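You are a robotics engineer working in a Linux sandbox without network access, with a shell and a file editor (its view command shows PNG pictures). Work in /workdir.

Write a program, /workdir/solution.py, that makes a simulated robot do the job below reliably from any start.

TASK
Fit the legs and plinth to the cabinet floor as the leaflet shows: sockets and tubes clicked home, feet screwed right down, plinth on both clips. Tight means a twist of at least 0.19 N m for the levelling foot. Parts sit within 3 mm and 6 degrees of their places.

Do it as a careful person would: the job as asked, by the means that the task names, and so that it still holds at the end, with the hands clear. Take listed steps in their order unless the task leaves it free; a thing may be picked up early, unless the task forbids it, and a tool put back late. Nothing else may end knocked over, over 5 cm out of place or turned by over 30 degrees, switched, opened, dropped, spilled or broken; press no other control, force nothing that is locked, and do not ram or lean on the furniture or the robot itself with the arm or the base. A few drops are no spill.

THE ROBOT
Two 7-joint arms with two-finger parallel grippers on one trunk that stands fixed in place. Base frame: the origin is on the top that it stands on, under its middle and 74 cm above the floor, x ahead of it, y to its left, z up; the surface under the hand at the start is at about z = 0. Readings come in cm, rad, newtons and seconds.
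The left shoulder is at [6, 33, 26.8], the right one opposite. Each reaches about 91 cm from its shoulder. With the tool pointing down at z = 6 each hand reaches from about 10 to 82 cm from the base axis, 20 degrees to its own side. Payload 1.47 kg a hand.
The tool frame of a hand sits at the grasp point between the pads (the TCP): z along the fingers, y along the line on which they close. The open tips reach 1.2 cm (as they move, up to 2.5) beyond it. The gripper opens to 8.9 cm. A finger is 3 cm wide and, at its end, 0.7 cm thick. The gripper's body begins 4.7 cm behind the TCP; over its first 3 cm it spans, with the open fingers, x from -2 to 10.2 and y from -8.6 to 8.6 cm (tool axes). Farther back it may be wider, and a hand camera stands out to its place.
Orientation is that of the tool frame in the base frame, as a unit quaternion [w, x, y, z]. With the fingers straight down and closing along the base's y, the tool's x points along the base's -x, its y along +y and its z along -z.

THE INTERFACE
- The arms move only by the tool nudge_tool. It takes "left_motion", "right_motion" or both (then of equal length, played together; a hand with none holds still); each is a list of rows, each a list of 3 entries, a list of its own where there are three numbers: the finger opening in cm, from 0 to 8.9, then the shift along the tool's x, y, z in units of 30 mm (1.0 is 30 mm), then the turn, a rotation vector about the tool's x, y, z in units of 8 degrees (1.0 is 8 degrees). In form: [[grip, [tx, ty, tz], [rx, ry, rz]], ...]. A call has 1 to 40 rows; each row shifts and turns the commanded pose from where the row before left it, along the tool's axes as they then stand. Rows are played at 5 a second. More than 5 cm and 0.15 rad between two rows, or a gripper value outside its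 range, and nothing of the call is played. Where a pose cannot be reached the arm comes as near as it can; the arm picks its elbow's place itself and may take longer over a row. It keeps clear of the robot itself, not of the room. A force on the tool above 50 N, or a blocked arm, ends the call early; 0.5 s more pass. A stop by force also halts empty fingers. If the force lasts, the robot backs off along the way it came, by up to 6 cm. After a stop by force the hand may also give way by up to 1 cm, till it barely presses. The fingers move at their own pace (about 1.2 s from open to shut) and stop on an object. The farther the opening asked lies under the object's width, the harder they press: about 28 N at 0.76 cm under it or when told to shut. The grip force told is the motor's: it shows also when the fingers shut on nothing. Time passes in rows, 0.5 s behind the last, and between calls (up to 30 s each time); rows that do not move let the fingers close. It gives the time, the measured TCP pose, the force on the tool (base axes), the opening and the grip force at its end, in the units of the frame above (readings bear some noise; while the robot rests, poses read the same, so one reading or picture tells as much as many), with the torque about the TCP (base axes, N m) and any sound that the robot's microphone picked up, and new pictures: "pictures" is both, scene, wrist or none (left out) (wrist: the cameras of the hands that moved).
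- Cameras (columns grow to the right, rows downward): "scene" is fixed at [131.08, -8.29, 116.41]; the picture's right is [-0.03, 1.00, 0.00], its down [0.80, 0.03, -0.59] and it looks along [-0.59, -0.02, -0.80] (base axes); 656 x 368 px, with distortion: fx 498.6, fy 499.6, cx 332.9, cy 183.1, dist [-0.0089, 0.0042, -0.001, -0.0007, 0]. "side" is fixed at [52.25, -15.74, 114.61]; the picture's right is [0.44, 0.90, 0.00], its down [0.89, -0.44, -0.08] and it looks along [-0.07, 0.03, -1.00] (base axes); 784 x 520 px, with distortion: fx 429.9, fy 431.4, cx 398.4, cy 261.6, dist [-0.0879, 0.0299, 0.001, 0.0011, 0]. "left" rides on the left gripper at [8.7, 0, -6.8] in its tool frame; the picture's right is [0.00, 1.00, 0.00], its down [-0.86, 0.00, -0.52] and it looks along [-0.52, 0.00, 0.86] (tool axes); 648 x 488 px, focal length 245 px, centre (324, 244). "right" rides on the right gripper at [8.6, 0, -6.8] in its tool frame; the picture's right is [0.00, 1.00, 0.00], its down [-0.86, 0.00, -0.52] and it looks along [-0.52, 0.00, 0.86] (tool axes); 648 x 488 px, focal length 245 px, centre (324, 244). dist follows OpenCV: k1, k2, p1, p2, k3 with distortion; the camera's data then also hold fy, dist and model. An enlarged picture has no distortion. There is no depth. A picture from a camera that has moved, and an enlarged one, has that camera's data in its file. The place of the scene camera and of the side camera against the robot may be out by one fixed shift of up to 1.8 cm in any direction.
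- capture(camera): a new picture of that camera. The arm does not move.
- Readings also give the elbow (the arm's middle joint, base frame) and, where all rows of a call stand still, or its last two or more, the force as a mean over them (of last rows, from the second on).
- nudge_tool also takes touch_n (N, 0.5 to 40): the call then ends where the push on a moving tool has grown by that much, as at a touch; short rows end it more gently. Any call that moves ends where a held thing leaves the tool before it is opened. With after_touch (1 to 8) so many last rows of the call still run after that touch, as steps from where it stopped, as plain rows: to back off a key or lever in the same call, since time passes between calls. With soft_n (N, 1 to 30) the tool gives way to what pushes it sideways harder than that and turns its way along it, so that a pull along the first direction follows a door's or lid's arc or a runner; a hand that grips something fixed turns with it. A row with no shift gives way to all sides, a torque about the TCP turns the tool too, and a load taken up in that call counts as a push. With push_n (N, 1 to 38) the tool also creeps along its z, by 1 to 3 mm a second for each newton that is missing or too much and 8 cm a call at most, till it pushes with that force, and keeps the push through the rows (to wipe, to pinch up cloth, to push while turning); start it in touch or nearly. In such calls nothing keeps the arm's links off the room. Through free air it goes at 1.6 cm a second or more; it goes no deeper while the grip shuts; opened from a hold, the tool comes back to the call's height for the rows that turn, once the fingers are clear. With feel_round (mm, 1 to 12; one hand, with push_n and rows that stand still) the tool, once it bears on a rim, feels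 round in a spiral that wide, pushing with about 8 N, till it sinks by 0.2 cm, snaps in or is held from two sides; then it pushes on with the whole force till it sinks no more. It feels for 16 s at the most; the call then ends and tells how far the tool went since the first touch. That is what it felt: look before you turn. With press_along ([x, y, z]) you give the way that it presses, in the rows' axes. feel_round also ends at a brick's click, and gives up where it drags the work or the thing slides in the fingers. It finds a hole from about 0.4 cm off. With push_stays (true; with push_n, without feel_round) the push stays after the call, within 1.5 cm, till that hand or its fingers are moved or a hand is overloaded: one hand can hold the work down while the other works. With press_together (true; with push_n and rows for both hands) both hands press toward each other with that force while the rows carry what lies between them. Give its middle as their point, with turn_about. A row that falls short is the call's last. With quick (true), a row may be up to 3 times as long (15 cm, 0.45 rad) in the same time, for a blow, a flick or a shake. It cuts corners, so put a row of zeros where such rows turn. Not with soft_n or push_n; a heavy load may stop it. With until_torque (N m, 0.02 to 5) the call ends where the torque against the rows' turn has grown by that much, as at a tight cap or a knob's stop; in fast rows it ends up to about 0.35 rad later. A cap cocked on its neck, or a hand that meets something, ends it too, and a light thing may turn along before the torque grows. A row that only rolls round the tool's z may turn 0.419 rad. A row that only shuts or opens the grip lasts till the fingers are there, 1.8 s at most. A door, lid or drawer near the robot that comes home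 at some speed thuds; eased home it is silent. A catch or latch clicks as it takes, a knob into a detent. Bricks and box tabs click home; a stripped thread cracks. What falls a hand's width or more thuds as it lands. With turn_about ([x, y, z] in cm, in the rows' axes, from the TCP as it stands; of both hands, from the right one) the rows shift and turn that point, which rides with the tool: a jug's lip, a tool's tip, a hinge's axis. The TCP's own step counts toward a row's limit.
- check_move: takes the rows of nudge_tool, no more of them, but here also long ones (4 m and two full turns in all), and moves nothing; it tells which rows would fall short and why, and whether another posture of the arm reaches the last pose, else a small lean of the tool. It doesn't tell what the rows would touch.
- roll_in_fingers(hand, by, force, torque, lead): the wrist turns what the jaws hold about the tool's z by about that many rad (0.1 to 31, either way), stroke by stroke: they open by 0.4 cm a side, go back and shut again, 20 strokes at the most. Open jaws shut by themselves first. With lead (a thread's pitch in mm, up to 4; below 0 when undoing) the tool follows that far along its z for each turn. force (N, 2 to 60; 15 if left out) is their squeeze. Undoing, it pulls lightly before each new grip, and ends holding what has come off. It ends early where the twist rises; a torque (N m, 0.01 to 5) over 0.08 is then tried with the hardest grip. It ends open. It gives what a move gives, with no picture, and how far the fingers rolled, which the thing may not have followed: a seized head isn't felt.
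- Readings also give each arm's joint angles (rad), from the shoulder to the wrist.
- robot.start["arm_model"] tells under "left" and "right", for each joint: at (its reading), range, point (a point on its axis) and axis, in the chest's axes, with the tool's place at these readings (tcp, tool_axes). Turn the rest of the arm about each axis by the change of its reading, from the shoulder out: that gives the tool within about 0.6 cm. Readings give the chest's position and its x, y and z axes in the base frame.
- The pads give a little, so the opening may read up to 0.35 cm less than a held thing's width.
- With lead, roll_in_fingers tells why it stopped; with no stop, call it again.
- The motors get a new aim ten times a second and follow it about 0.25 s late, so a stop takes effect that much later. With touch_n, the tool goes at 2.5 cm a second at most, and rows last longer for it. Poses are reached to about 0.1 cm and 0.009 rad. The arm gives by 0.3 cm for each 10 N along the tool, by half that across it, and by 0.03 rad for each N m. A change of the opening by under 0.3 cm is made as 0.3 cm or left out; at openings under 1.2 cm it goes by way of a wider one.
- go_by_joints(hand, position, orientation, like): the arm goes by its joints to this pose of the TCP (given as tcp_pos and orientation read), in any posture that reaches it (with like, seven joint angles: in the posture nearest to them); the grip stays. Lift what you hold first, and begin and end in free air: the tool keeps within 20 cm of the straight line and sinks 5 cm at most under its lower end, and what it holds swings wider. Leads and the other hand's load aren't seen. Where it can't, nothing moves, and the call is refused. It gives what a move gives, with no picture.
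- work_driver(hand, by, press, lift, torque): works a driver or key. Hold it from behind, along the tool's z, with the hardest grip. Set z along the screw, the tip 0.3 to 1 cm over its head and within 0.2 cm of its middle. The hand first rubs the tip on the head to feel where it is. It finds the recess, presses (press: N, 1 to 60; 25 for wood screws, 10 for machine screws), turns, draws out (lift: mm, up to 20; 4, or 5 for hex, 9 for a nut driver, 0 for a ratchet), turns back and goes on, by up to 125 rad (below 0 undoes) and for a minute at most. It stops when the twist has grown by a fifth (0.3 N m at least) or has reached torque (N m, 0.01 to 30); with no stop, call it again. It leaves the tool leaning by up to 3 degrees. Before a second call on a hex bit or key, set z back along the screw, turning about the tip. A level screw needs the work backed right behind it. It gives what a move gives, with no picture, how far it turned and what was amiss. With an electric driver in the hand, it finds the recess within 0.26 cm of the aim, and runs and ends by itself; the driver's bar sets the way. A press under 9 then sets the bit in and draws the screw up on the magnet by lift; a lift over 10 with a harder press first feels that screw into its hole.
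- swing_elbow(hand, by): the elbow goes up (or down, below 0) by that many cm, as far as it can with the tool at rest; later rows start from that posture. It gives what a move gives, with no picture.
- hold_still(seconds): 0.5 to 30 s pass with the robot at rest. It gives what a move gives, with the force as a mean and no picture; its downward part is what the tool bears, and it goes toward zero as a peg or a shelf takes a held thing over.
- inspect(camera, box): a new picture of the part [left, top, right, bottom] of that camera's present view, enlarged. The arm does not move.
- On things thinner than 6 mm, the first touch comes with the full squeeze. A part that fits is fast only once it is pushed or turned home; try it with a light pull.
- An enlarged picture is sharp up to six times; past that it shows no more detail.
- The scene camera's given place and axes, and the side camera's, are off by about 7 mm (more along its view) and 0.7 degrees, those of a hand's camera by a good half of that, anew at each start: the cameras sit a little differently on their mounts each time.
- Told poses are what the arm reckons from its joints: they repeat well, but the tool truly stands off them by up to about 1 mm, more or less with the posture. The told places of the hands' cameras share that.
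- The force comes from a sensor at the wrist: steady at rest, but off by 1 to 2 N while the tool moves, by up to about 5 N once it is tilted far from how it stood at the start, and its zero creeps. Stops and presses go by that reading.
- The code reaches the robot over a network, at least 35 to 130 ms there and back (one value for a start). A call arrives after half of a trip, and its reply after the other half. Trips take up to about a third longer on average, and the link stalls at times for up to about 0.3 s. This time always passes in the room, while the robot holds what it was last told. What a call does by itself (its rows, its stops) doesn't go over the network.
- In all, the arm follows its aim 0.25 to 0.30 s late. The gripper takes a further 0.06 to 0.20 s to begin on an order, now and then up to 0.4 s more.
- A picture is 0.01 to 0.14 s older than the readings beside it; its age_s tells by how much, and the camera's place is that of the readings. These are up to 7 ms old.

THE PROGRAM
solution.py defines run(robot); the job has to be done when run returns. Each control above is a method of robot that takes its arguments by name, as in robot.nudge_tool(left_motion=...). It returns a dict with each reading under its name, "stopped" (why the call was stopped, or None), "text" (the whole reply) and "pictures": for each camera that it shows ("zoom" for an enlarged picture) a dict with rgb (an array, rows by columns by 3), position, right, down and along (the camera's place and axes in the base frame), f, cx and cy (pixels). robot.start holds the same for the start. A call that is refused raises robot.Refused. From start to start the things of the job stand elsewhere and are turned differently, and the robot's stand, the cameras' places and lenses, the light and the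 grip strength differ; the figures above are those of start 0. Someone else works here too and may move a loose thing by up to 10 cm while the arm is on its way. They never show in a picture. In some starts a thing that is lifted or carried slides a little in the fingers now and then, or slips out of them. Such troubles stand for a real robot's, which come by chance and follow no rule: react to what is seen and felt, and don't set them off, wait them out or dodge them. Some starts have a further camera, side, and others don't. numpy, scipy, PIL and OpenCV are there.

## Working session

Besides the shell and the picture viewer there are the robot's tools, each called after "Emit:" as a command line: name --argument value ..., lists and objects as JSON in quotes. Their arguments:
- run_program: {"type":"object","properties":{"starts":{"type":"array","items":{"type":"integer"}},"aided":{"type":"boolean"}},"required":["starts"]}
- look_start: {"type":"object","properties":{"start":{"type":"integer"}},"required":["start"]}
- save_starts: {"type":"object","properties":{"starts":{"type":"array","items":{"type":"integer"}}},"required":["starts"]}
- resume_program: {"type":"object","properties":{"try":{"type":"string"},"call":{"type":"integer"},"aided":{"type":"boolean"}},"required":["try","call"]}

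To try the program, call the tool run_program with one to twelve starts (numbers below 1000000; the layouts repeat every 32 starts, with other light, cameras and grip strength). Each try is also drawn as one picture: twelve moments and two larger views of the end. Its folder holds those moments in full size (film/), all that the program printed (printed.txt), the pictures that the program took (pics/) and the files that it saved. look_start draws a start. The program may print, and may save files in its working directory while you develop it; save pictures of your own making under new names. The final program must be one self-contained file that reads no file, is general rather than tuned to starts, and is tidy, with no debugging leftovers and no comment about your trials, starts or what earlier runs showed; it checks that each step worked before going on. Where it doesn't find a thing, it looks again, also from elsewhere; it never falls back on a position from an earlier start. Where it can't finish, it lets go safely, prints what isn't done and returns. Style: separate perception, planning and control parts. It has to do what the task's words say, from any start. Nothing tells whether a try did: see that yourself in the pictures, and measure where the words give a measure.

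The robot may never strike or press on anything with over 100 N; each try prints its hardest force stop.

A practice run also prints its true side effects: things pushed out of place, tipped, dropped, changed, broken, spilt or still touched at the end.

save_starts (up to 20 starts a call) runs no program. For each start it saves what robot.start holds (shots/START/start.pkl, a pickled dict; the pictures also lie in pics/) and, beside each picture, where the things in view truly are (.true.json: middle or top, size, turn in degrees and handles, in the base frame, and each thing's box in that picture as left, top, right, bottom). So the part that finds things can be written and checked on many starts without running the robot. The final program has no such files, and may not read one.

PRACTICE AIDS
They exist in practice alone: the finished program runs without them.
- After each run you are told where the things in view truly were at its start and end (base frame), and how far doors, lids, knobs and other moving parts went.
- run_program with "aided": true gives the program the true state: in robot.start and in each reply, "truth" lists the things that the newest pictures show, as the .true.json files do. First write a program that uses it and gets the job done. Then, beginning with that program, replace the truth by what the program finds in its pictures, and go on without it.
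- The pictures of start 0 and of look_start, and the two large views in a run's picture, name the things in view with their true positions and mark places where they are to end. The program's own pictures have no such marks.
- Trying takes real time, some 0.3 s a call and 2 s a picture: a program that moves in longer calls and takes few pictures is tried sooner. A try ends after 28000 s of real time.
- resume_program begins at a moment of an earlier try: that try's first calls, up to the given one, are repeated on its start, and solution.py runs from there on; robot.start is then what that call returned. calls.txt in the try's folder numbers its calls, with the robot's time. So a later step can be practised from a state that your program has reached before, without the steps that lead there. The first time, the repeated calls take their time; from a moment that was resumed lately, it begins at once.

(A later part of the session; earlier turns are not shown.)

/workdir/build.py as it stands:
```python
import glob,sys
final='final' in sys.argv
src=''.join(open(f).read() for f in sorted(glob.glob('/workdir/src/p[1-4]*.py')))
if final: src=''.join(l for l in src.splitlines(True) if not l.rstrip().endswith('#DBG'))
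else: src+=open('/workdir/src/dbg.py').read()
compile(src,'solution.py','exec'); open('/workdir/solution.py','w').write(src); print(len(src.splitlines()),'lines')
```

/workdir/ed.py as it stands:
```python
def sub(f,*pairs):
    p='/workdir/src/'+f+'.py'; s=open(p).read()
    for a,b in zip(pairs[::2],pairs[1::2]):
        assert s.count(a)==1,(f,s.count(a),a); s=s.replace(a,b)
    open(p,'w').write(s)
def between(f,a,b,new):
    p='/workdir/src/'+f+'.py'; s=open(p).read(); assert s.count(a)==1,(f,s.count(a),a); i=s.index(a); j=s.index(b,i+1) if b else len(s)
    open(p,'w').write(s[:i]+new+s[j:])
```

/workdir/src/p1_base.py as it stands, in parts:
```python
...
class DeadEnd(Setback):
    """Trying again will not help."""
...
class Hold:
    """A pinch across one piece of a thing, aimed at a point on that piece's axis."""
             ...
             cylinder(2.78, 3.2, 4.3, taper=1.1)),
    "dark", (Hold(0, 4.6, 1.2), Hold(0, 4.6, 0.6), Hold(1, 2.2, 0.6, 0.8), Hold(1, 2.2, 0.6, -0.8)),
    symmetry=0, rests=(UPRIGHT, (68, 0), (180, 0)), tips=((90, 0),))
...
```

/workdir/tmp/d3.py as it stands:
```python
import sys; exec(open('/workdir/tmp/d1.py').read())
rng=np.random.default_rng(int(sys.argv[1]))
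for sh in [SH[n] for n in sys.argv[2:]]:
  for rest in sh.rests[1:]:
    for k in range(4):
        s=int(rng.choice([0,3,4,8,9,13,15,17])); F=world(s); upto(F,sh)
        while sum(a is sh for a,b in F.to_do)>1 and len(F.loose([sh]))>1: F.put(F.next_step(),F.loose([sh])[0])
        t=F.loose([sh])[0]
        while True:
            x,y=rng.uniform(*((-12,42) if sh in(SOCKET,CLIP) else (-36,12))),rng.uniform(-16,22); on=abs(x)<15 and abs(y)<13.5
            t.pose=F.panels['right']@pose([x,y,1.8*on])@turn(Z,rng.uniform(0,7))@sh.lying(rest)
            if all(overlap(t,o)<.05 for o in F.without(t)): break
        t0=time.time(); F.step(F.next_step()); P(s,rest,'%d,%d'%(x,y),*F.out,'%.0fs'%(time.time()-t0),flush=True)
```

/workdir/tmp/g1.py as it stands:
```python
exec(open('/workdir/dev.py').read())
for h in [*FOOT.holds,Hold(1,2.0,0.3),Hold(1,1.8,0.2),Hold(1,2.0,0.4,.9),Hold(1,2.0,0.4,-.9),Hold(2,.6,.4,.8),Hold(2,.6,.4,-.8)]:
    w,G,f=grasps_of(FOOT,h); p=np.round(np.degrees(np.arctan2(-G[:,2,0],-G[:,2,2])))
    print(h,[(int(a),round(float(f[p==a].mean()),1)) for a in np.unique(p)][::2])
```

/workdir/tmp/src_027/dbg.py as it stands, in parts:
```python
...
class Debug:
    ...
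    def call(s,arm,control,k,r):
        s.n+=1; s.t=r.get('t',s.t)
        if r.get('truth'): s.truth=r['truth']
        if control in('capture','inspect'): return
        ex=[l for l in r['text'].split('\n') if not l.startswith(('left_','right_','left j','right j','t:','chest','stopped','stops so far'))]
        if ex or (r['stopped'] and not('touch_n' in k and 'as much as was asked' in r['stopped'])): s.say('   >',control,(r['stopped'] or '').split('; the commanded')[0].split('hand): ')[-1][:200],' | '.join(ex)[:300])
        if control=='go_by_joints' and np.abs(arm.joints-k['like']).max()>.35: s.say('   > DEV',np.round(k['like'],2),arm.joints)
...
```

```bash
cd /workdir && python3 - <<'EOF'
from ed import *
sub('p1_base','''Hold(1, 2.2, 0.6, 0.8), Hold(1, 2.2, 0.6, -0.8)),''','''Hold(1, 2.0, 0.45, 0.9), Hold(1, 2.0, 0.45, -0.9)),''')
sub('dbg',"""        if r.get('truth'): s.truth""","""        if s.t>2100 and not hasattr(s,'late'): s.late=1; raise DeadEnd('DEBUG time limit')
        if r.get('truth'): s.truth""")
EOF
python3 tmp/g1.py | sed -n 3,4p | sed 's/, pitches=(-180, 180)//; s/, /,/g'; (OMP_NUM_THREADS=1 timeout 560 python3 tmp/d3.py 1 foot foot > tmp/o1.txt 2>&1 &  OMP_NUM_THREADS=1 timeout 560 python3 tmp/d3.py 2 socket tube clip > tmp/o2.txt 2>&1; wait); cat tmp/o1.txt tmp/o2.txt | cut -c1-200
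```

```text
Hold(piece=1,height=2.0,depth=0.45,aside=0.9) [(-180,0.5),(-165,0.5),(-150,0.5),(68,0.7),(83,0.6),(98,0.6),(112,0.7),(128,0.6),(142,0.5),(158,0.5),(172,0.5)]
Hold(piece=1,height=2.0,depth=0.45,aside=-0.9) [(-180,0.5),(-165,0.5),(-150,0.5),(-135,0.6),(-120,0.7),(-105,0.6),(-90,0.6),(-75,0.6),(-60,0.7),(158,0.5),(172,0.5)]
8 (68, 0) -21,0 fR(23/45 p0 r1.00/1.50) 0s
9 (68, 0) 0,4 fL(12/60 p0 r.95/1.50) 0s
8 (68, 0) -21,1 fR(18/52 p0 r.84/1.50) 0s
15 (68, 0) 0,-5 fL(38/30 p0 r1.00/1.50) 0s
0 (180, 0) -22,-9 fR(60/30 p1 r1.00/1.50) STAGE[-24, -3]90 fL(31/60 p0 r1.00/1.50) 8s
17 (180, 0) 1,7 fR(60/31 p1 r1.00/1.50) STAGE[15, 23]90 fR(48/60 p1 r1.00/.62) 24s
8 (180, 0) -23,15 fR(60/30 p1 r1.00/1.50) STAGE[-24, 15]90 fL(53/38 p0 r1.00/1.50) 8s
0 (180, 0) -11,12 fR(60/30 p1 r1.00/1.50) STAGE[-24, 12]90 fL(30/60 p0 r1.00/1.50) 10s
9 (68, 0) 2,-8 fL(12/60 p1 r.96/.62) 0s
15 (68, 0) -5,11 fL(12/60 p1 r.92/.62) 0s
17 (68, 0) -25,8 fR(31/38 p0 r1.00/1.50) 0s
4 (68, 0) 6,0 fR(34/38 p0 r.48/1.50) 0s
17 (180, 0) -3,18 fR(60/31 p1 r1.00/1.50) STAGE[15, 23]90 fR(48/60 p1 r1.00/.62) 9s
0 (180, 0) 0,-7 fL(60/30 p1 r1.00/1.50) STAGE[24, -3]90 fL(30/60 p0 r.97/1.50) 19s
4 (180, 0) 3,-9 fL(60/30 p1 r1.00/1.50) STAGE[24, -3]90 fL(52/38 p0 r1.00/1.50) 9s
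0 (180, 0) -20,10 fR(60/30 p1 r1.00/1.50) STAGE[-24, 9]90 fR(45/45 p0 r1.00/1.50) 7s
15 (100, 0) 20,11 sL(48/52 p0 r.72/1.47) 0s
4 (100, 0) 24,0 sR(55/45 p0 r.81/1.07) 0s
17 (100, 0) 24,-1 sR(3/3 p1 r1.00/1.50) STAGE[24, 3]100 sL(40/60 p0 r1.00/1.00) 1s
17 (100, 0) 6,3 sL(55/45 p0 r.38/.82) STAGE[24, 3]0 sL(0/0 p0 r1.00/1.10) 0s
17 (180, 0) 5,19 sL(52/28 p1 r1.00/1.50) STAGE[24, 6]100 sL(40/60 p0 r.17/1.40) 1s
15 (180, 0) -1,17 sR(30/50 p1 r1.00/1.18) STAGE[9, 23]100 sR(48/52 p0 r.72/1.47) 1s
8 (180, 0) 22,0 sL(45/35 p1 r1.00/1.50) STAGE[24, 0]100 sL(48/52 p0 r.72/1.47) 0s
15 (180, 0) 20,16 sR(45/35 p1 r1.00/1.50) STAGE[24, 18]100 sR(56/45 p0 r.38/1.50) 0s
8 (90, 0) -2,-3 tL(36/60 p0 r.18/1.50) 1s
17 (90, 0) -25,-12 tR(31/60 p0 r.65/1.50) 1s
9 (90, 0) 0,0 tR(30/60 p0 r.47/1.42) 1s
13 (90, 0) -27,-9 tR(31/60 p0 r.65/.48) 1s
3 (160, 0) 15,19 cL(55/55 p1 r1.00/.85) STAGE[12, 23]50 cR(8/8 p1 r1.00/.92) 1s
0 (160, 0) 19,7 cR(5/5 p1 r.56/1.50) STAGE[24, 6]160 cR(55/55 p1 r1.00/.85) STAGE[24, 6]50 cL(0/0 p1 r1.00/.48) 4s
9 (160, 0) 0,10 cR(55/55 p1 r1.00/.85) STAGE[9, 23]50 cR(8/8 p1 r1.00/.92) 1s
17 (160, 0) 30,-15 cR(2/2 p1 r1.00/1.46) STAGE[32, -3]160 cL(55/55 p1 r.97/.85) STAGE[32, -3]50 cR(0/0 p1 r1.00/.48) 1s
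8 (90, 108) 32,-11 cL(37/60 p0 r.20/.47) 0s
0 (90, 108) 41,0 cL(12/12 p0 r1.00/1.50) STAGE[32, 0]90 cL(37/60 p0 r.20/.47) 1s
3 (90, 108) 9,-2 cR(14/14 p0 r.97/1.50) STAGE[24, -3]90 cR(37/60 p0 r.20/.47) 1s
0 (90, 108) 3,18 cR(37/60 p0 r.20/.47) 0s
4 (90, -108) 0,5 cR(12/46 p0 r1.00/1.22) STAGE[9, 23]45 cR(0/0 p1 r1.00/.48) 4s
0 (90, -108) 24,18 cR(19/32 p0 r1.00/1.50) STAGE[18, 23]45 cR(38/38 p0 r1.00/.52) 4s
3 (90, -108) -9,21 fR(8/8 p0 r1.00/1.50) STAGE[6, 23]0 fR(0/0 p0 r1.00/1.50) STAGE[-24, 15]0 SHOVER[-6, 3] fR(8/8 p0 r1.00/1.50) STAGE[24, 9]0 FAIL clip [ 26.5 -23.1   1.6] 13s
15 (90, -108) 32,4 cL(19/32 p0 r1.00/1.50) STAGE[32, 6]45 cR(0/0 p1 r1.00/.48) 4s
```

```bash
cd /workdir && echo 0.08 > tmp/drop.txt && python3 build.py
```

```text
2131 lines
```

Emit:
run_program --starts '[32,35,36,37,38,40,41,42,44,47]' --aided true

```text
start 32: the program ran to its end; ended at 1437 s after 793 calls; force stops 0; side effects: none; picture: runs/029_start32/film.png
truly, at the start (base frame, cm): plinth clip middle [31.6, 12.2, 1.9], turned 56.0 degrees; plinth clip middle [6.9, 20.8, 1.9], turned 22.0 degrees; plinth board middle [69.3, -40.3, 7.5], turned 45.0 degrees; leg socket middle [25.5, 8.0, 2.1], turned 120.0 degrees; leg tube middle [62.4, -15.9, 1.5], turned -58.0 degrees; levelling foot middle [55.1, -37.9, 2.5], turned -31.0 degrees; leg socket middle [22.2, 16.4, 2.1], turned 148.0 degrees; leg tube middle [78.2, -23.3, 1.5], turned 26.0 degrees; levelling foot middle [43.2, -41.1, 2.5], turned -39.0 degrees; leg socket middle [15.4, -4.1, 2.1], turned -165.0 degrees; leg tube middle [60.2, -22.5, 1.5], turned -3.0 degrees; levelling foot middle [33.4, -39.0, 2.5], turned -162.0 degrees; leg socket middle [10.0, 8.7, 2.1], turned -42.0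 degrees; leg tube middle [67.9, -29.9, 1.5], turned 29.0 degrees; levelling foot middle [80.7, -41.4, 2.5], turned -132.0 degrees; cabinet floor panel middle [40.4, -11.2, 0.9], turned 135.0 degrees
truly, at the end (base frame, cm): plinth clip middle [42.3, -23.4, 6.9], turned 135.0 degrees; plinth clip middle [28.2, -9.2, 6.9], turned 134.0 degrees; plinth board middle [32.6, -19.0, 8.9], turned 135.0 degrees; leg socket middle [43.2, -22.5, 3.0], turned 45.0 degrees; leg tube middle [53.9, -12.0, 7.6], turned 60.0 degrees; levelling foot middle [39.8, 2.3, 13.9], turned -4.0 degrees; leg socket middle [53.9, -12.0, 3.0], turned 135.0 degrees; leg tube middle [29.1, -8.3, 7.6], turned -5.0 degrees; levelling foot middle [29.1, -8.3, 13.9], turned -28.0 degrees; leg socket middle [29.1, -8.3, 3.0], turned 135.0 degrees; leg tube middle [43.2, -22.5, 7.6], turned 44.0 degrees; levelling foot middle [53.9, -12.0, 13.9], turned -155.0 degrees; leg socket middle [39.8, 2.3, 3.0], turned -45.0 degrees; leg tube middle [39.8, 2.3, 7.6], turned 108.0 degrees; levelling foot middle [43.2, -22.5, 13.9], turned -66.0 degrees; cabinet leaflet middle [26.1, -53.7, 13.3], turned 135.0 degrees
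Trying again: a socket is not where it was.
Trying again: the tube has left the fingers.
Trying again: the tube did not click.
Trying again: the clip has left the fingers.
Trying again: the clip has left the fingers.
Trying again: the clip has left the fingers.

start 35: the program ran to its end; ended at 1100 s after 606 calls; force stops 0; side effects: none; picture: runs/029_start35/film.png
truly, at the start (base frame, cm): plinth clip middle [34.1, 21.7, 1.9], turned 40.0 degrees; plinth clip middle [24.1, 31.3, 1.9], turned 67.0 degrees; plinth board middle [69.3, -33.2, 7.5], turned 45.0 degrees; leg socket middle [27.1, 14.4, 2.1], turned 141.0 degrees; leg tube middle [64.0, -10.4, 5.2], turned 127.0 degrees; levelling foot middle [55.5, -21.3, 2.5], turned 135.0 degrees; leg socket middle [16.0, 26.5, 2.1], turned 55.0 degrees; leg tube middle [68.4, -19.2, 1.5], turned 62.0 degrees; levelling foot middle [31.5, -21.5, 2.5], turned -170.0 degrees; leg socket middle [20.1, 10.7, 2.1], turned 66.0 degrees; leg tube middle [59.0, -15.1, 5.2], turned 135.0 degrees; levelling foot middle [39.1, -35.1, 2.5], turned -121.0 degrees; leg socket middle [3.1, 12.7, 2.1], turned -116.0 degrees; leg tube middle [51.8, -26.9, 1.5], turned 119.0 degrees; levelling foot middle [72.2, -43.6, 2.5], turned -154.0 degrees; cabinet floor panel middle [40.4, -4.1, 0.9], turned 135.0 degrees
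truly, at the end (base frame, cm): plinth clip middle [42.3, -16.4, 6.9], turned 136.0 degrees; plinth clip middle [28.3, -2.2, 6.9], turned 135.0 degrees; plinth board middle [32.6, -12.0, 8.9], turned 135.0 degrees; leg socket middle [54.0, -4.8, 3.0], turned 45.0 degrees; leg tube middle [39.8, 9.4, 7.6], turned 133.0 degrees; levelling foot middle [39.8, 9.4, 13.9], turned 166.0 degrees; leg socket middle [39.8, 9.4, 3.0], turned 135.0 degrees; leg tube middle [43.3, -15.4, 7.6], turned 19.0 degrees; levelling foot middle [29.2, -1.2, 13.9], turned -138.0 degrees; leg socket middle [43.3, -15.4, 3.0], turned 45.0 degrees; leg tube middle [29.2, -1.2, 7.6], turned -176.0 degrees; levelling foot middle [43.3, -15.4, 13.9], turned -110.0 degrees; leg socket middle [29.2, -1.2, 3.0], turned -45.0 degrees; leg tube middle [54.0, -4.8, 7.6], turned 94.0 degrees; levelling foot middle [54.0, -4.8, 13.9], turned -143.0 degrees; cabinet leaflet middle [30.4, -51.0, 13.3], turned 143.0 degrees
Trying again: a socket is not where it was.
Trying again: the tube has left the fingers.

start 36: the program ran to its end; ended at 1248 s after 672 calls; force stops 0; side effects: none; picture: runs/029_start36/film.png
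truly, at the start (base frame, cm): plinth clip middle [36.5, 17.9, 1.9], turned 53.0 degrees; plinth clip middle [26.4, 24.2, 1.9], turned 19.0 degrees; plinth board middle [76.3, -33.2, 7.5], turned 45.0 degrees; leg socket middle [30.3, 10.9, 2.1], turned 37.0 degrees; leg tube middle [72.1, -6.2, 1.5], turned 50.0 degrees; levelling foot middle [63.1, -23.2, 2.5], turned 145.0 degrees; leg socket middle [10.2, 14.1, 2.1], turned -124.0 degrees; leg tube middle [84.1, -18.3, 1.5], turned 48.0 degrees; levelling foot middle [55.0, -41.1, 2.5], turned 44.0 degrees; leg socket middle [25.2, 5.8, 2.1], turned -145.0 degrees; leg tube middle [66.4, -16.3, 1.5], turned -92.0 degrees; levelling foot middle [51.6, -31.8, 2.5], turned 158.0 degrees; leg socket middle [15.9, -8.4, 2.1], turned -132.0 degrees; leg tube middle [72.3, -23.5, 1.5], turned -136.0 degrees; levelling foot middle [65.7, -34.2, 2.5], turned 113.0 degrees; cabinet leaflet middle [34.8, -45.6, 13.3], turned 133.0 degrees
truly, at the end (base frame, cm): plinth clip middle [49.4, -16.4, 6.9], turned 137.0 degrees; plinth clip middle [35.2, -2.3, 6.9], turned 137.0 degrees; plinth board middle [39.7, -12.1, 8.9], turned 135.0 degrees; leg socket middle [61.0, -4.9, 3.0], turned 45.0 degrees; leg tube middle [46.9, 9.3, 7.6], turned -73.0 degrees; levelling foot middle [46.9, 9.3, 13.9], turned 152.0 degrees; leg socket middle [36.2, -1.2, 3.0], turned -135.0 degrees; leg tube middle [50.3, -15.4, 7.6], turned -130.0 degrees; levelling foot middle [61.0, -4.9, 13.9], turned 83.0 degrees; leg socket middle [50.3, -15.4, 3.0], turned 135.0 degrees; leg tube middle [36.2, -1.2, 7.6], turned 5.0 degrees; levelling foot middle [36.2, -1.2, 13.9], turned 170.0 degrees; leg socket middle [46.9, 9.3, 3.0], turned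 -135.0 degrees; leg tube middle [61.0, -4.9, 7.6], turned -49.0 degrees; levelling foot middle [50.3, -15.4, 13.9], turned 137.0 degrees; cabinet leaflet middle [34.8, -45.6, 13.3], turned 133.0 degrees
Trying again: the tube has left the fingers.
Trying again: the tube has left the fingers.

start 37: the program ran to its end; ended at 1160 s after 608 calls; force stops 0; side effects: none; picture: runs/029_start37/film.png
truly, at the start (base frame, cm): plinth clip middle [36.0, 16.1, 1.9], turned 54.0 degrees; plinth clip middle [13.7, 22.8, 1.9], turned 8.0 degrees; plinth board middle [69.3, -40.3, 7.5], turned 45.0 degrees; leg socket middle [25.7, 5.7, 2.1], turned 33.0 degrees; leg tube middle [69.6, -18.5, 5.2], turned 127.0 degrees; levelling foot middle [34.2, -32.5, 2.5], turned -72.0 degrees; leg socket middle [22.0, 12.9, 2.1], turned 120.0 degrees; leg tube middle [76.2, -24.9, 1.5], turned 57.0 degrees; levelling foot middle [50.0, -36.1, 2.5], turned -15.0 degrees; leg socket middle [12.9, -4.2, 2.1], turned -47.0 degrees; leg tube middle [59.9, -22.7, 1.5], turned 57.0 degrees; levelling foot middle [75.0, -44.1, 2.5], turned 112.0 degrees; leg socket middle [12.3, 6.9, 2.1], turned 149.0 degrees; leg tube middle [69.2, -29.3, 1.5], turned -106.0 degrees; levelling foot middle [51.0, -48.2, 2.5], turned 18.0 degrees; cabinet floor panel middle [40.4, -11.2, 0.9], turned 135.0 degrees
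truly, at the end (base frame, cm): plinth clip middle [42.2, -23.5, 6.9], turned 136.0 degrees; plinth clip middle [28.1, -9.3, 6.9], turned 136.0 degrees; plinth board middle [32.5, -19.2, 8.9], turned 135.0 degrees; leg socket middle [29.1, -8.3, 3.0], turned -45.0 degrees; leg tube middle [29.1, -8.3, 7.6], turned 122.0 degrees; levelling foot middle [29.1, -8.3, 13.9], turned -61.0 degrees; leg socket middle [53.9, -12.0, 3.0], turned 45.0 degrees; leg tube middle [53.9, -12.0, 7.6], turned -43.0 degrees; levelling foot middle [39.8, 2.3, 13.9], turned 11.0 degrees; leg socket middle [43.2, -22.5, 3.0], turned -135.0 degrees; leg tube middle [39.8, 2.3, 7.6], turned 105.0 degrees; levelling foot middle [43.2, -22.5, 13.9], turned 165.0 degrees; leg socket middle [39.8, 2.3, 3.0], turned -135.0 degrees; leg tube middle [43.2, -22.5, 7.6], turned -33.0 degrees; levelling foot middle [53.9, -12.0, 13.9], turned 28.0 degrees; cabinet leaflet middle [38.4, -59.7, 13.3], turned 132.0 degrees
Trying again: a socket is not where it was.
Trying again: the tube has left the fingers.

start 38: the program ran to its end; ended at 1240 s after 688 calls; force stops 0; side effects: none; picture: runs/029_start38/film.png
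truly, at the start (base frame, cm): plinth clip middle [37.4, 18.1, 1.9], turned 37.0 degrees; plinth clip middle [23.5, 25.3, 1.9], turned 58.0 degrees; plinth board middle [72.8, -36.7, 7.5], turned 45.0 degrees; leg socket middle [26.5, 15.2, 2.1], turned 137.0 degrees; leg tube middle [67.4, -11.3, 1.5], turned 58.0 degrees; levelling foot middle [42.9, -32.9, 2.5], turned -66.0 degrees; leg socket middle [7.4, 17.6, 2.1], turned 176.0 degrees; leg tube middle [78.0, -20.9, 1.5], turned -77.0 degrees; levelling foot middle [54.5, -30.1, 2.5], turned -115.0 degrees; leg socket middle [21.6, 6.0, 2.1], turned 106.0 degrees; leg tube middle [60.5, -22.3, 1.5], turned 171.0 degrees; levelling foot middle [51.8, -42.0, 2.5], turned 98.0 degrees; leg socket middle [18.7, 18.3, 2.1], turned -108.0 degrees; leg tube middle [73.0, -28.4, 1.5], turned -119.0 degrees; levelling foot middle [63.4, -34.9, 2.5], turned 123.0 degrees; cabinet floor panel middle [44.0, -7.6, 0.9], turned 135.0 degrees
truly, at the end (base frame, cm): plinth clip middle [45.8, -19.9, 6.9], turned 134.0 degrees; plinth clip middle [31.6, -5.8, 6.9], turned 134.0 degrees; plinth board middle [36.0, -15.5, 8.9], turned 135.0 degrees; leg socket middle [57.4, -8.4, 3.0], turned 134.0 degrees; leg tube middle [46.7, -19.0, 7.6], turned 74.0 degrees; levelling foot middle [32.7, -4.7, 13.9], turned -54.0 degrees; leg socket middle [32.7, -4.7, 3.0], turned -135.0 degrees; leg tube middle [43.4, 5.8, 7.6], turned 0.0 degrees; levelling foot middle [43.4, 5.8, 13.9], turned -109.0 degrees; leg socket middle [46.7, -19.0, 3.0], turned 45.0 degrees; leg tube middle [32.7, -4.7, 7.6], turned 149.0 degrees; levelling foot middle [46.7, -19.0, 13.9], turned -4.0 degrees; leg socket middle [43.4, 5.8, 3.0], turned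 -135.0 degrees; leg tube middle [57.4, -8.4, 7.6], turned -27.0 degrees; levelling foot middle [57.4, -8.4, 13.9], turned 156.0 degrees; cabinet leaflet middle [32.1, -50.7, 13.3], turned 128.0 degrees
Trying again: the clip cannot be brought to its place as it is held.
Trying again: the clip has left the fingers.
Trying again: the foot has left the fingers.
Trying again: the plinth has left the fingers.

start 40: the program ran to its end; ended at 1024 s after 588 calls; force stops 0; side effects: none; picture: runs/029_start40/film.png
truly, at the start (base frame, cm): plinth clip middle [41.8, 21.3, 1.9], turned 48.0 degrees; plinth clip middle [19.8, 25.2, 1.9], turned 100.0 degrees; plinth board middle [76.3, -33.2, 7.5], turned 45.0 degrees; leg socket middle [32.4, 14.4, 2.1], turned 157.0 degrees; leg tube middle [69.8, -8.4, 1.5], turned 54.0 degrees; levelling foot middle [63.8, -22.1, 2.5], turned 113.0 degrees; leg socket middle [27.6, 20.4, 2.1], turned 132.0 degrees; leg tube middle [85.5, -17.5, 1.5], turned 135.0 degrees; levelling foot middle [65.0, -33.5, 2.5], turned -153.0 degrees; leg socket middle [24.1, 5.3, 2.1], turned 27.0 degrees; leg tube middle [69.7, -14.0, 5.2], turned 139.0 degrees; levelling foot middle [78.3, -14.9, 2.5], turned 45.0 degrees; leg socket middle [18.4, 13.2, 2.1], turned -169.0 degrees; leg tube middle [71.7, -19.9, 5.2], turned 144.0 degrees; levelling foot middle [52.6, -30.9, 2.5], turned -131.0 degrees; cabinet floor panel middle [47.5, -4.1, 0.9], turned 135.0 degrees
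truly, at the end (base frame, cm): plinth clip middle [41.8, 21.3, 1.9], turned 48.0 degrees; plinth clip middle [19.8, 25.2, 1.9], turned 100.0 degrees; plinth board middle [76.3, -33.2, 7.5], turned 45.0 degrees; leg socket middle [61.0, -4.8, 3.0], turned 135.0 degrees; leg tube middle [50.3, -15.4, 7.6], turned 81.0 degrees; levelling foot middle [63.8, -22.1, 2.5], turned 113.0 degrees; leg socket middle [46.8, 9.3, 3.0], turned 135.0 degrees; leg tube middle [58.6, -5.7, 8.8], turned 77.0 degrees; levelling foot middle [65.0, -33.5, 2.5], turned -153.0 degrees; leg socket middle [36.2, -1.3, 3.0], turned 45.0 degrees; leg tube middle [36.2, -1.3, 7.6], turned 143.0 degrees; levelling foot middle [48.7, -2.9, 4.3], turned 60.0 degrees; leg socket middle [50.3, -15.4, 3.0], turned 135.0 degrees; leg tube middle [46.8, 9.3, 7.6], turned 162.0 degrees; levelling foot middle [52.6, -30.9, 2.5], turned -131.0 degrees; cabinet leaflet middle [36.9, -40.9, 13.3], turned 140.0 degrees
Trying again: the tube has left the fingers.
Trying again: the tube has left the fingers.
Trying again: the tube has left the fingers.
Trying again: the tube has left the fingers.
Giving up: no loose tube was found on the table.
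Not done: tube 4, clip 1, clip 2, foot 1, foot 2, foot 3, foot 4, plinth 1

start 41: the program ran to its end; ended at 1277 s after 720 calls; force stops 0; side effects: none; picture: runs/029_start41/film.png
truly, at the start (base frame, cm): plinth clip middle [39.4, 21.0, 1.9], turned -166.0 degrees; plinth clip middle [36.3, 33.6, 1.9], turned -172.0 degrees; plinth board middle [76.3, -33.2, 7.5], turned 45.0 degrees; leg socket middle [28.8, 16.3, 2.1], turned -76.0 degrees; leg tube middle [75.8, -9.5, 1.5], turned 43.0 degrees; levelling foot middle [61.3, -20.7, 2.5], turned -173.0 degrees; leg socket middle [26.0, 27.5, 2.1], turned 113.0 degrees; leg tube middle [83.0, -15.8, 1.5], turned 45.0 degrees; levelling foot middle [57.0, -40.8, 2.5], turned -100.0 degrees; leg socket middle [21.6, -8.3, 2.1], turned -78.0 degrees; leg tube middle [69.5, -13.8, 1.5], turned -31.0 degrees; levelling foot middle [42.8, -32.0, 2.5], turned 147.0 degrees; leg socket middle [16.6, 21.7, 2.1], turned -64.0 degrees; leg tube middle [75.2, -21.7, 5.2], turned 151.0 degrees; levelling foot middle [69.4, -26.7, 2.5], turned 172.0 degrees; cabinet floor panel middle [47.5, -4.1, 0.9], turned 135.0 degrees
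truly, at the end (base frame, cm): plinth clip middle [49.3, -16.4, 6.9], turned 135.0 degrees; plinth clip middle [35.2, -2.2, 7.0], turned 135.0 degrees; plinth board middle [39.5, -12.0, 8.9], turned 135.0 degrees; leg socket middle [61.0, -4.9, 3.0], turned -135.0 degrees; leg tube middle [36.2, -1.2, 7.6], turned 95.0 degrees; levelling foot middle [46.9, 9.3, 13.9], turned -149.0 degrees; leg socket middle [46.9, 9.3, 3.0], turned 135.0 degrees; leg tube middle [50.3, -15.4, 7.6], turned -129.0 degrees; levelling foot middle [36.2, -1.2, 13.9], turned -88.0 degrees; leg socket middle [50.3, -15.4, 3.0], turned -135.0 degrees; leg tube middle [46.9, 9.3, 7.6], turned -26.0 degrees; levelling foot middle [50.3, -15.4, 13.9], turned 175.0 degrees; leg socket middle [36.2, -1.2, 3.0], turned -45.0 degrees; leg tube middle [61.0, -4.9, 7.6], turned 59.0 degrees; levelling foot middle [61.0, -4.9, 13.9], turned 179.0 degrees; cabinet leaflet middle [38.2, -51.8, 13.3], turned 135.0 degrees
Trying again: a socket is not where it was.
Trying again: the socket has left the fingers.
Trying again: the tube has left the fingers.
Trying again: the tube has left the fingers.
Trying again: the foot has left the fingers.

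start 42: the program ran to its end; ended at 1185 s after 679 calls; force stops 0; side effects: none; picture: runs/029_start42/film.png
truly, at the start (base frame, cm): plinth clip middle [35.6, 27.6, 1.9], turned -118.0 degrees; plinth clip middle [25.7, 31.2, 1.9], turned 72.0 degrees; plinth board middle [76.3, -33.2, 7.5], turned 45.0 degrees; leg socket middle [36.2, 12.7, 2.2], turned -99.0 degrees; leg tube middle [74.4, -12.7, 1.5], turned 4.0 degrees; levelling foot middle [86.7, -38.9, 2.5], turned 179.0 degrees; leg socket middle [22.2, 23.9, 2.1], turned 141.0 degrees; leg tube middle [82.6, -17.4, 1.5], turned -17.0 degrees; levelling foot middle [56.6, -25.1, 2.5], turned -162.0 degrees; leg socket middle [18.8, 4.3, 2.1], turned -95.0 degrees; leg tube middle [65.6, -16.5, 5.2], turned 135.0 degrees; levelling foot middle [39.3, -23.6, 2.5], turned 176.0 degrees; leg socket middle [8.5, 12.5, 2.1], turned 137.0 degrees; leg tube middle [68.5, -23.3, 1.5], turned -136.0 degrees; levelling foot middle [51.5, -33.2, 2.5], turned 122.0 degrees; cabinet floor panel middle [47.5, -4.1, 0.9], turned 135.0 degrees
truly, at the end (base frame, cm): plinth clip middle [49.3, -16.5, 6.9], turned 135.0 degrees; plinth clip middle [35.3, -2.2, 6.9], turned 135.0 degrees; plinth board middle [76.3, -33.2, 7.5], turned 45.0 degrees; leg socket middle [61.0, -4.9, 3.0], turned -135.0 degrees; leg tube middle [46.9, 9.3, 7.6], turned 25.0 degrees; levelling foot middle [50.3, -15.4, 13.9], turned -99.0 degrees; leg socket middle [46.9, 9.3, 3.0], turned 135.0 degrees; leg tube middle [50.3, -15.4, 7.6], turned -6.0 degrees; levelling foot middle [46.9, 9.3, 13.9], turned -157.0 degrees; leg socket middle [50.3, -15.4, 3.0], turned -135.0 degrees; leg tube middle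 [36.2, -1.2, 7.6], turned 141.0 degrees; levelling foot middle [36.2, -1.2, 13.9], turned -173.0 degrees; leg socket middle [36.2, -1.2, 3.0], turned -136.0 degrees; leg tube middle [61.0, -4.9, 7.6], turned -30.0 degrees; levelling foot middle [61.0, -4.9, 13.9], turned 113.0 degrees; cabinet leaflet middle [38.5, -47.1, 13.3], turned 130.0 degrees
Trying again: the clip has left the fingers.
Trying again: the right arm cannot reach its goal.
Trying again: the right arm cannot reach its goal.
Trying again: the right arm cannot reach its goal.
Trying again: the right arm cannot reach its goal.
Trying again: the right arm cannot reach its goal.
Trying again: the right arm cannot reach its goal.
Trying again: the right arm cannot reach its goal.
Giving up: the right arm cannot reach its goal.
Not done: plinth 1

start 44: the program ran to its end; ended at 1601 s after 882 calls; force stops 2, the hardest at 92 N; side effects: unit leg3 on the floor; picture: runs/029_start44/film.png
truly, at the start (base frame, cm): plinth clip middle [30.3, 14.1, 1.9], turned 71.0 degrees; plinth clip middle [12.4, 24.0, 1.9], turned -79.0 degrees; plinth board middle [69.3, -40.3, 7.5], turned 45.0 degrees; leg socket middle [24.0, 8.7, 2.1], turned 142.0 degrees; leg tube middle [62.6, -7.9, 1.5], turned -45.0 degrees; levelling foot middle [55.9, -30.9, 2.5], turned -29.0 degrees; leg socket middle [17.5, 12.6, 2.1], turned 136.0 degrees; leg tube middle [71.1, -18.5, 1.5], turned 64.0 degrees; levelling foot middle [46.5, -41.1, 2.5], turned -29.0 degrees; leg socket middle [10.0, -2.2, 2.1], turned -40.0 degrees; leg tube middle [58.3, -19.7, 5.2], turned -53.0 degrees; levelling foot middle [35.2, -31.3, 2.5], turned -140.0 degrees; leg socket middle [4.2, 9.1, 2.1], turned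 139.0 degrees; leg tube middle [64.3, -24.0, 1.5], turned 52.0 degrees; levelling foot middle [62.8, -36.7, 2.5], turned 124.0 degrees; cabinet floor panel middle [40.4, -11.2, 0.9], turned 135.0 degrees
truly, at the end (base frame, cm): plinth clip middle [30.3, 14.1, 1.9], turned 71.0 degrees; plinth clip middle [12.4, 24.0, 1.9], turned -79.0 degrees; plinth board middle [69.3, -40.3, 7.5], turned 45.0 degrees; leg socket middle [53.9, -11.9, 3.0], turned 135.0 degrees; leg tube middle [43.3, -22.5, 7.6], turned -97.0 degrees; levelling foot middle [55.9, -30.9, 2.5], turned -29.0 degrees; leg socket middle [43.3, -22.5, 3.0], turned 45.0 degrees; leg tube middle [39.8, 2.3, 7.6], turned 84.0 degrees; levelling foot middle [46.5, -41.1, 2.5], turned -29.0 degrees; leg socket middle [39.8, 2.3, 3.0], turned -135.0 degrees; leg tube middle [29.2, -8.3, 7.6], turned 41.0 degrees; levelling foot middle [35.2, -31.3, 2.5], turned -140.0 degrees; leg socket middle [29.2, -8.3, 3.0], turned 134.0 degrees; leg tube middle [51.7, 13.0, -72.4], turned 13.0 degrees; levelling foot middle [62.8, -36.7, 2.5], turned 124.0 degrees; cabinet leaflet middle [23.0, -67.5, 13.3], turned 164.0 degrees
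Trying again: the tube has left the fingers.
Trying again: the tube has left the fingers.
Trying again: a tube is not where it was.
Trying again: the right arm stopped on its way (stopped (right hand): the force on the tool passed its limit at 92 N (the readings are from after the stop); the commanded pose is now the measured one).
Trying again: the right arm stopped on its way (stopped (right hand): the force on the tool passed its limit at 62 N (the readings are from after the stop); the commanded pose is now the measured one).
Giving up: no loose tube was found on the table.
Not done: tube 4, clip 1, clip 2, foot 1, foot 2, foot 3, foot 4, plinth 1

start 47: the program ran to its end; ended at 1225 s after 677 calls; force stops 0; side effects: none; picture: runs/029_start47/film.png
truly, at the start (base frame, cm): plinth clip middle [37.9, 21.5, 1.9], turned -37.0 degrees; plinth clip middle [24.2, 36.1, 1.9], turned 143.0 degrees; plinth board middle [76.3, -33.2, 7.5], turned 45.0 degrees; leg socket middle [29.1, 13.7, 2.1], turned -4.0 degrees; leg tube middle [71.2, -10.5, 1.5], turned -141.0 degrees; levelling foot middle [46.4, -31.9, 2.5], turned 51.0 degrees; leg socket middle [21.4, 24.8, 2.1], turned -62.0 degrees; leg tube middle [79.9, -18.8, 5.2], turned 121.0 degrees; levelling foot middle [71.6, -28.9, 2.5], turned 138.0 degrees; leg socket middle [19.9, -0.8, 2.1], turned 170.0 degrees; leg tube middle [60.0, -21.3, 1.5], turned -165.0 degrees; levelling foot middle [62.9, -32.2, 2.5], turned 75.0 degrees; leg socket middle [12.0, 14.2, 2.1], turned 47.0 degrees; leg tube middle [70.7, -18.5, 1.5], turned -163.0 degrees; levelling foot middle [54.4, -39.4, 2.5], turned -113.0 degrees; cabinet floor panel middle [47.5, -4.1, 0.9], turned 135.0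 degrees
truly, at the end (base frame, cm): plinth clip middle [49.3, -16.4, 6.9], turned 135.0 degrees; plinth clip middle [35.3, -2.2, 6.9], turned 135.0 degrees; plinth board middle [76.3, -33.2, 7.5], turned 45.0 degrees; leg socket middle [60.9, -4.9, 3.0], turned -46.0 degrees; leg tube middle [60.9, -4.9, 7.6], turned -46.0 degrees; levelling foot middle [36.2, -1.2, 13.9], turned 64.0 degrees; leg socket middle [46.9, 9.3, 3.0], turned -45.0 degrees; leg tube middle [36.2, -1.2, 7.6], turned 155.0 degrees; levelling foot middle [50.3, -15.4, 13.9], turned 131.0 degrees; leg socket middle [50.3, -15.4, 3.0], turned 134.0 degrees; leg tube middle [46.9, 9.3, 7.6], turned 167.0 degrees; levelling foot middle [46.9, 9.3, 13.9], turned 80.0 degrees; leg socket middle [36.2, -1.2, 3.0], turned 45.0 degrees; leg tube middle [50.3, -15.4, 7.6], turned 114.0 degrees; levelling foot middle [60.9, -4.9, 13.9], turned -63.0 degrees; cabinet leaflet middle [37.1, -49.6, 13.3], turned 122.0 degrees
Trying again: the tube has left the fingers.
Trying again: the clip has left the fingers.
Trying again: the right arm cannot reach its goal.
Trying again: the right arm cannot reach its goal.
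Trying again: the right arm cannot reach its goal.
Trying again: the right arm cannot reach its goal.
Trying again: the right arm cannot reach its goal.
Trying again: the right arm cannot reach its goal.
Trying again: the right arm cannot reach its goal.
Giving up: the right arm cannot reach its goal.
Not done: plinth 1
```

```bash
cd /workdir && echo 0 > tmp/drop.txt && ls runs | tail -15 && wc -l src/*.py && cat lg.sh
```

```text
027_start16
027_start19
027_start6
027_start7
028_start7
029_start32
029_start35
029_start36
029_start37
029_start38
029_start40
029_start41
029_start42
029_start44
029_start47
    55 src/dbg.py
    36 src/e1.py
    38 src/e2.py
    24 src/e3.py
    31 src/e4.py
    39 src/e5.py
    47 src/e6.py
    34 src/kin0.py
    45 src/kin1.py
    53 src/lib0.py
   391 src/p1_base.py
   170 src/p2a.py
   167 src/p2b.py
   127 src/p2c.py
   177 src/p3a.py
   203 src/p3b.py
   157 src/p4a.py
   684 src/p4b.py
  2478 total
#!/bin/bash
# lg.sh run from-pattern [width]
awk -v p="$2" '$0~p{f=1} f' /workdir/runs/$1/dbg.txt | sed 's/|\? *stops so far.* N//' | grep -v '> [a-z_]* *$' | grep -v 'nudge_tool the held thing left the tool *$\|nudge_tool  heard: snap\|  in [0-9]\|as much as was asked *$' | sed 's/  */ /g; s/\[ /[/g; s/ \]/]/g' | cut -c1-${3:-170}
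```

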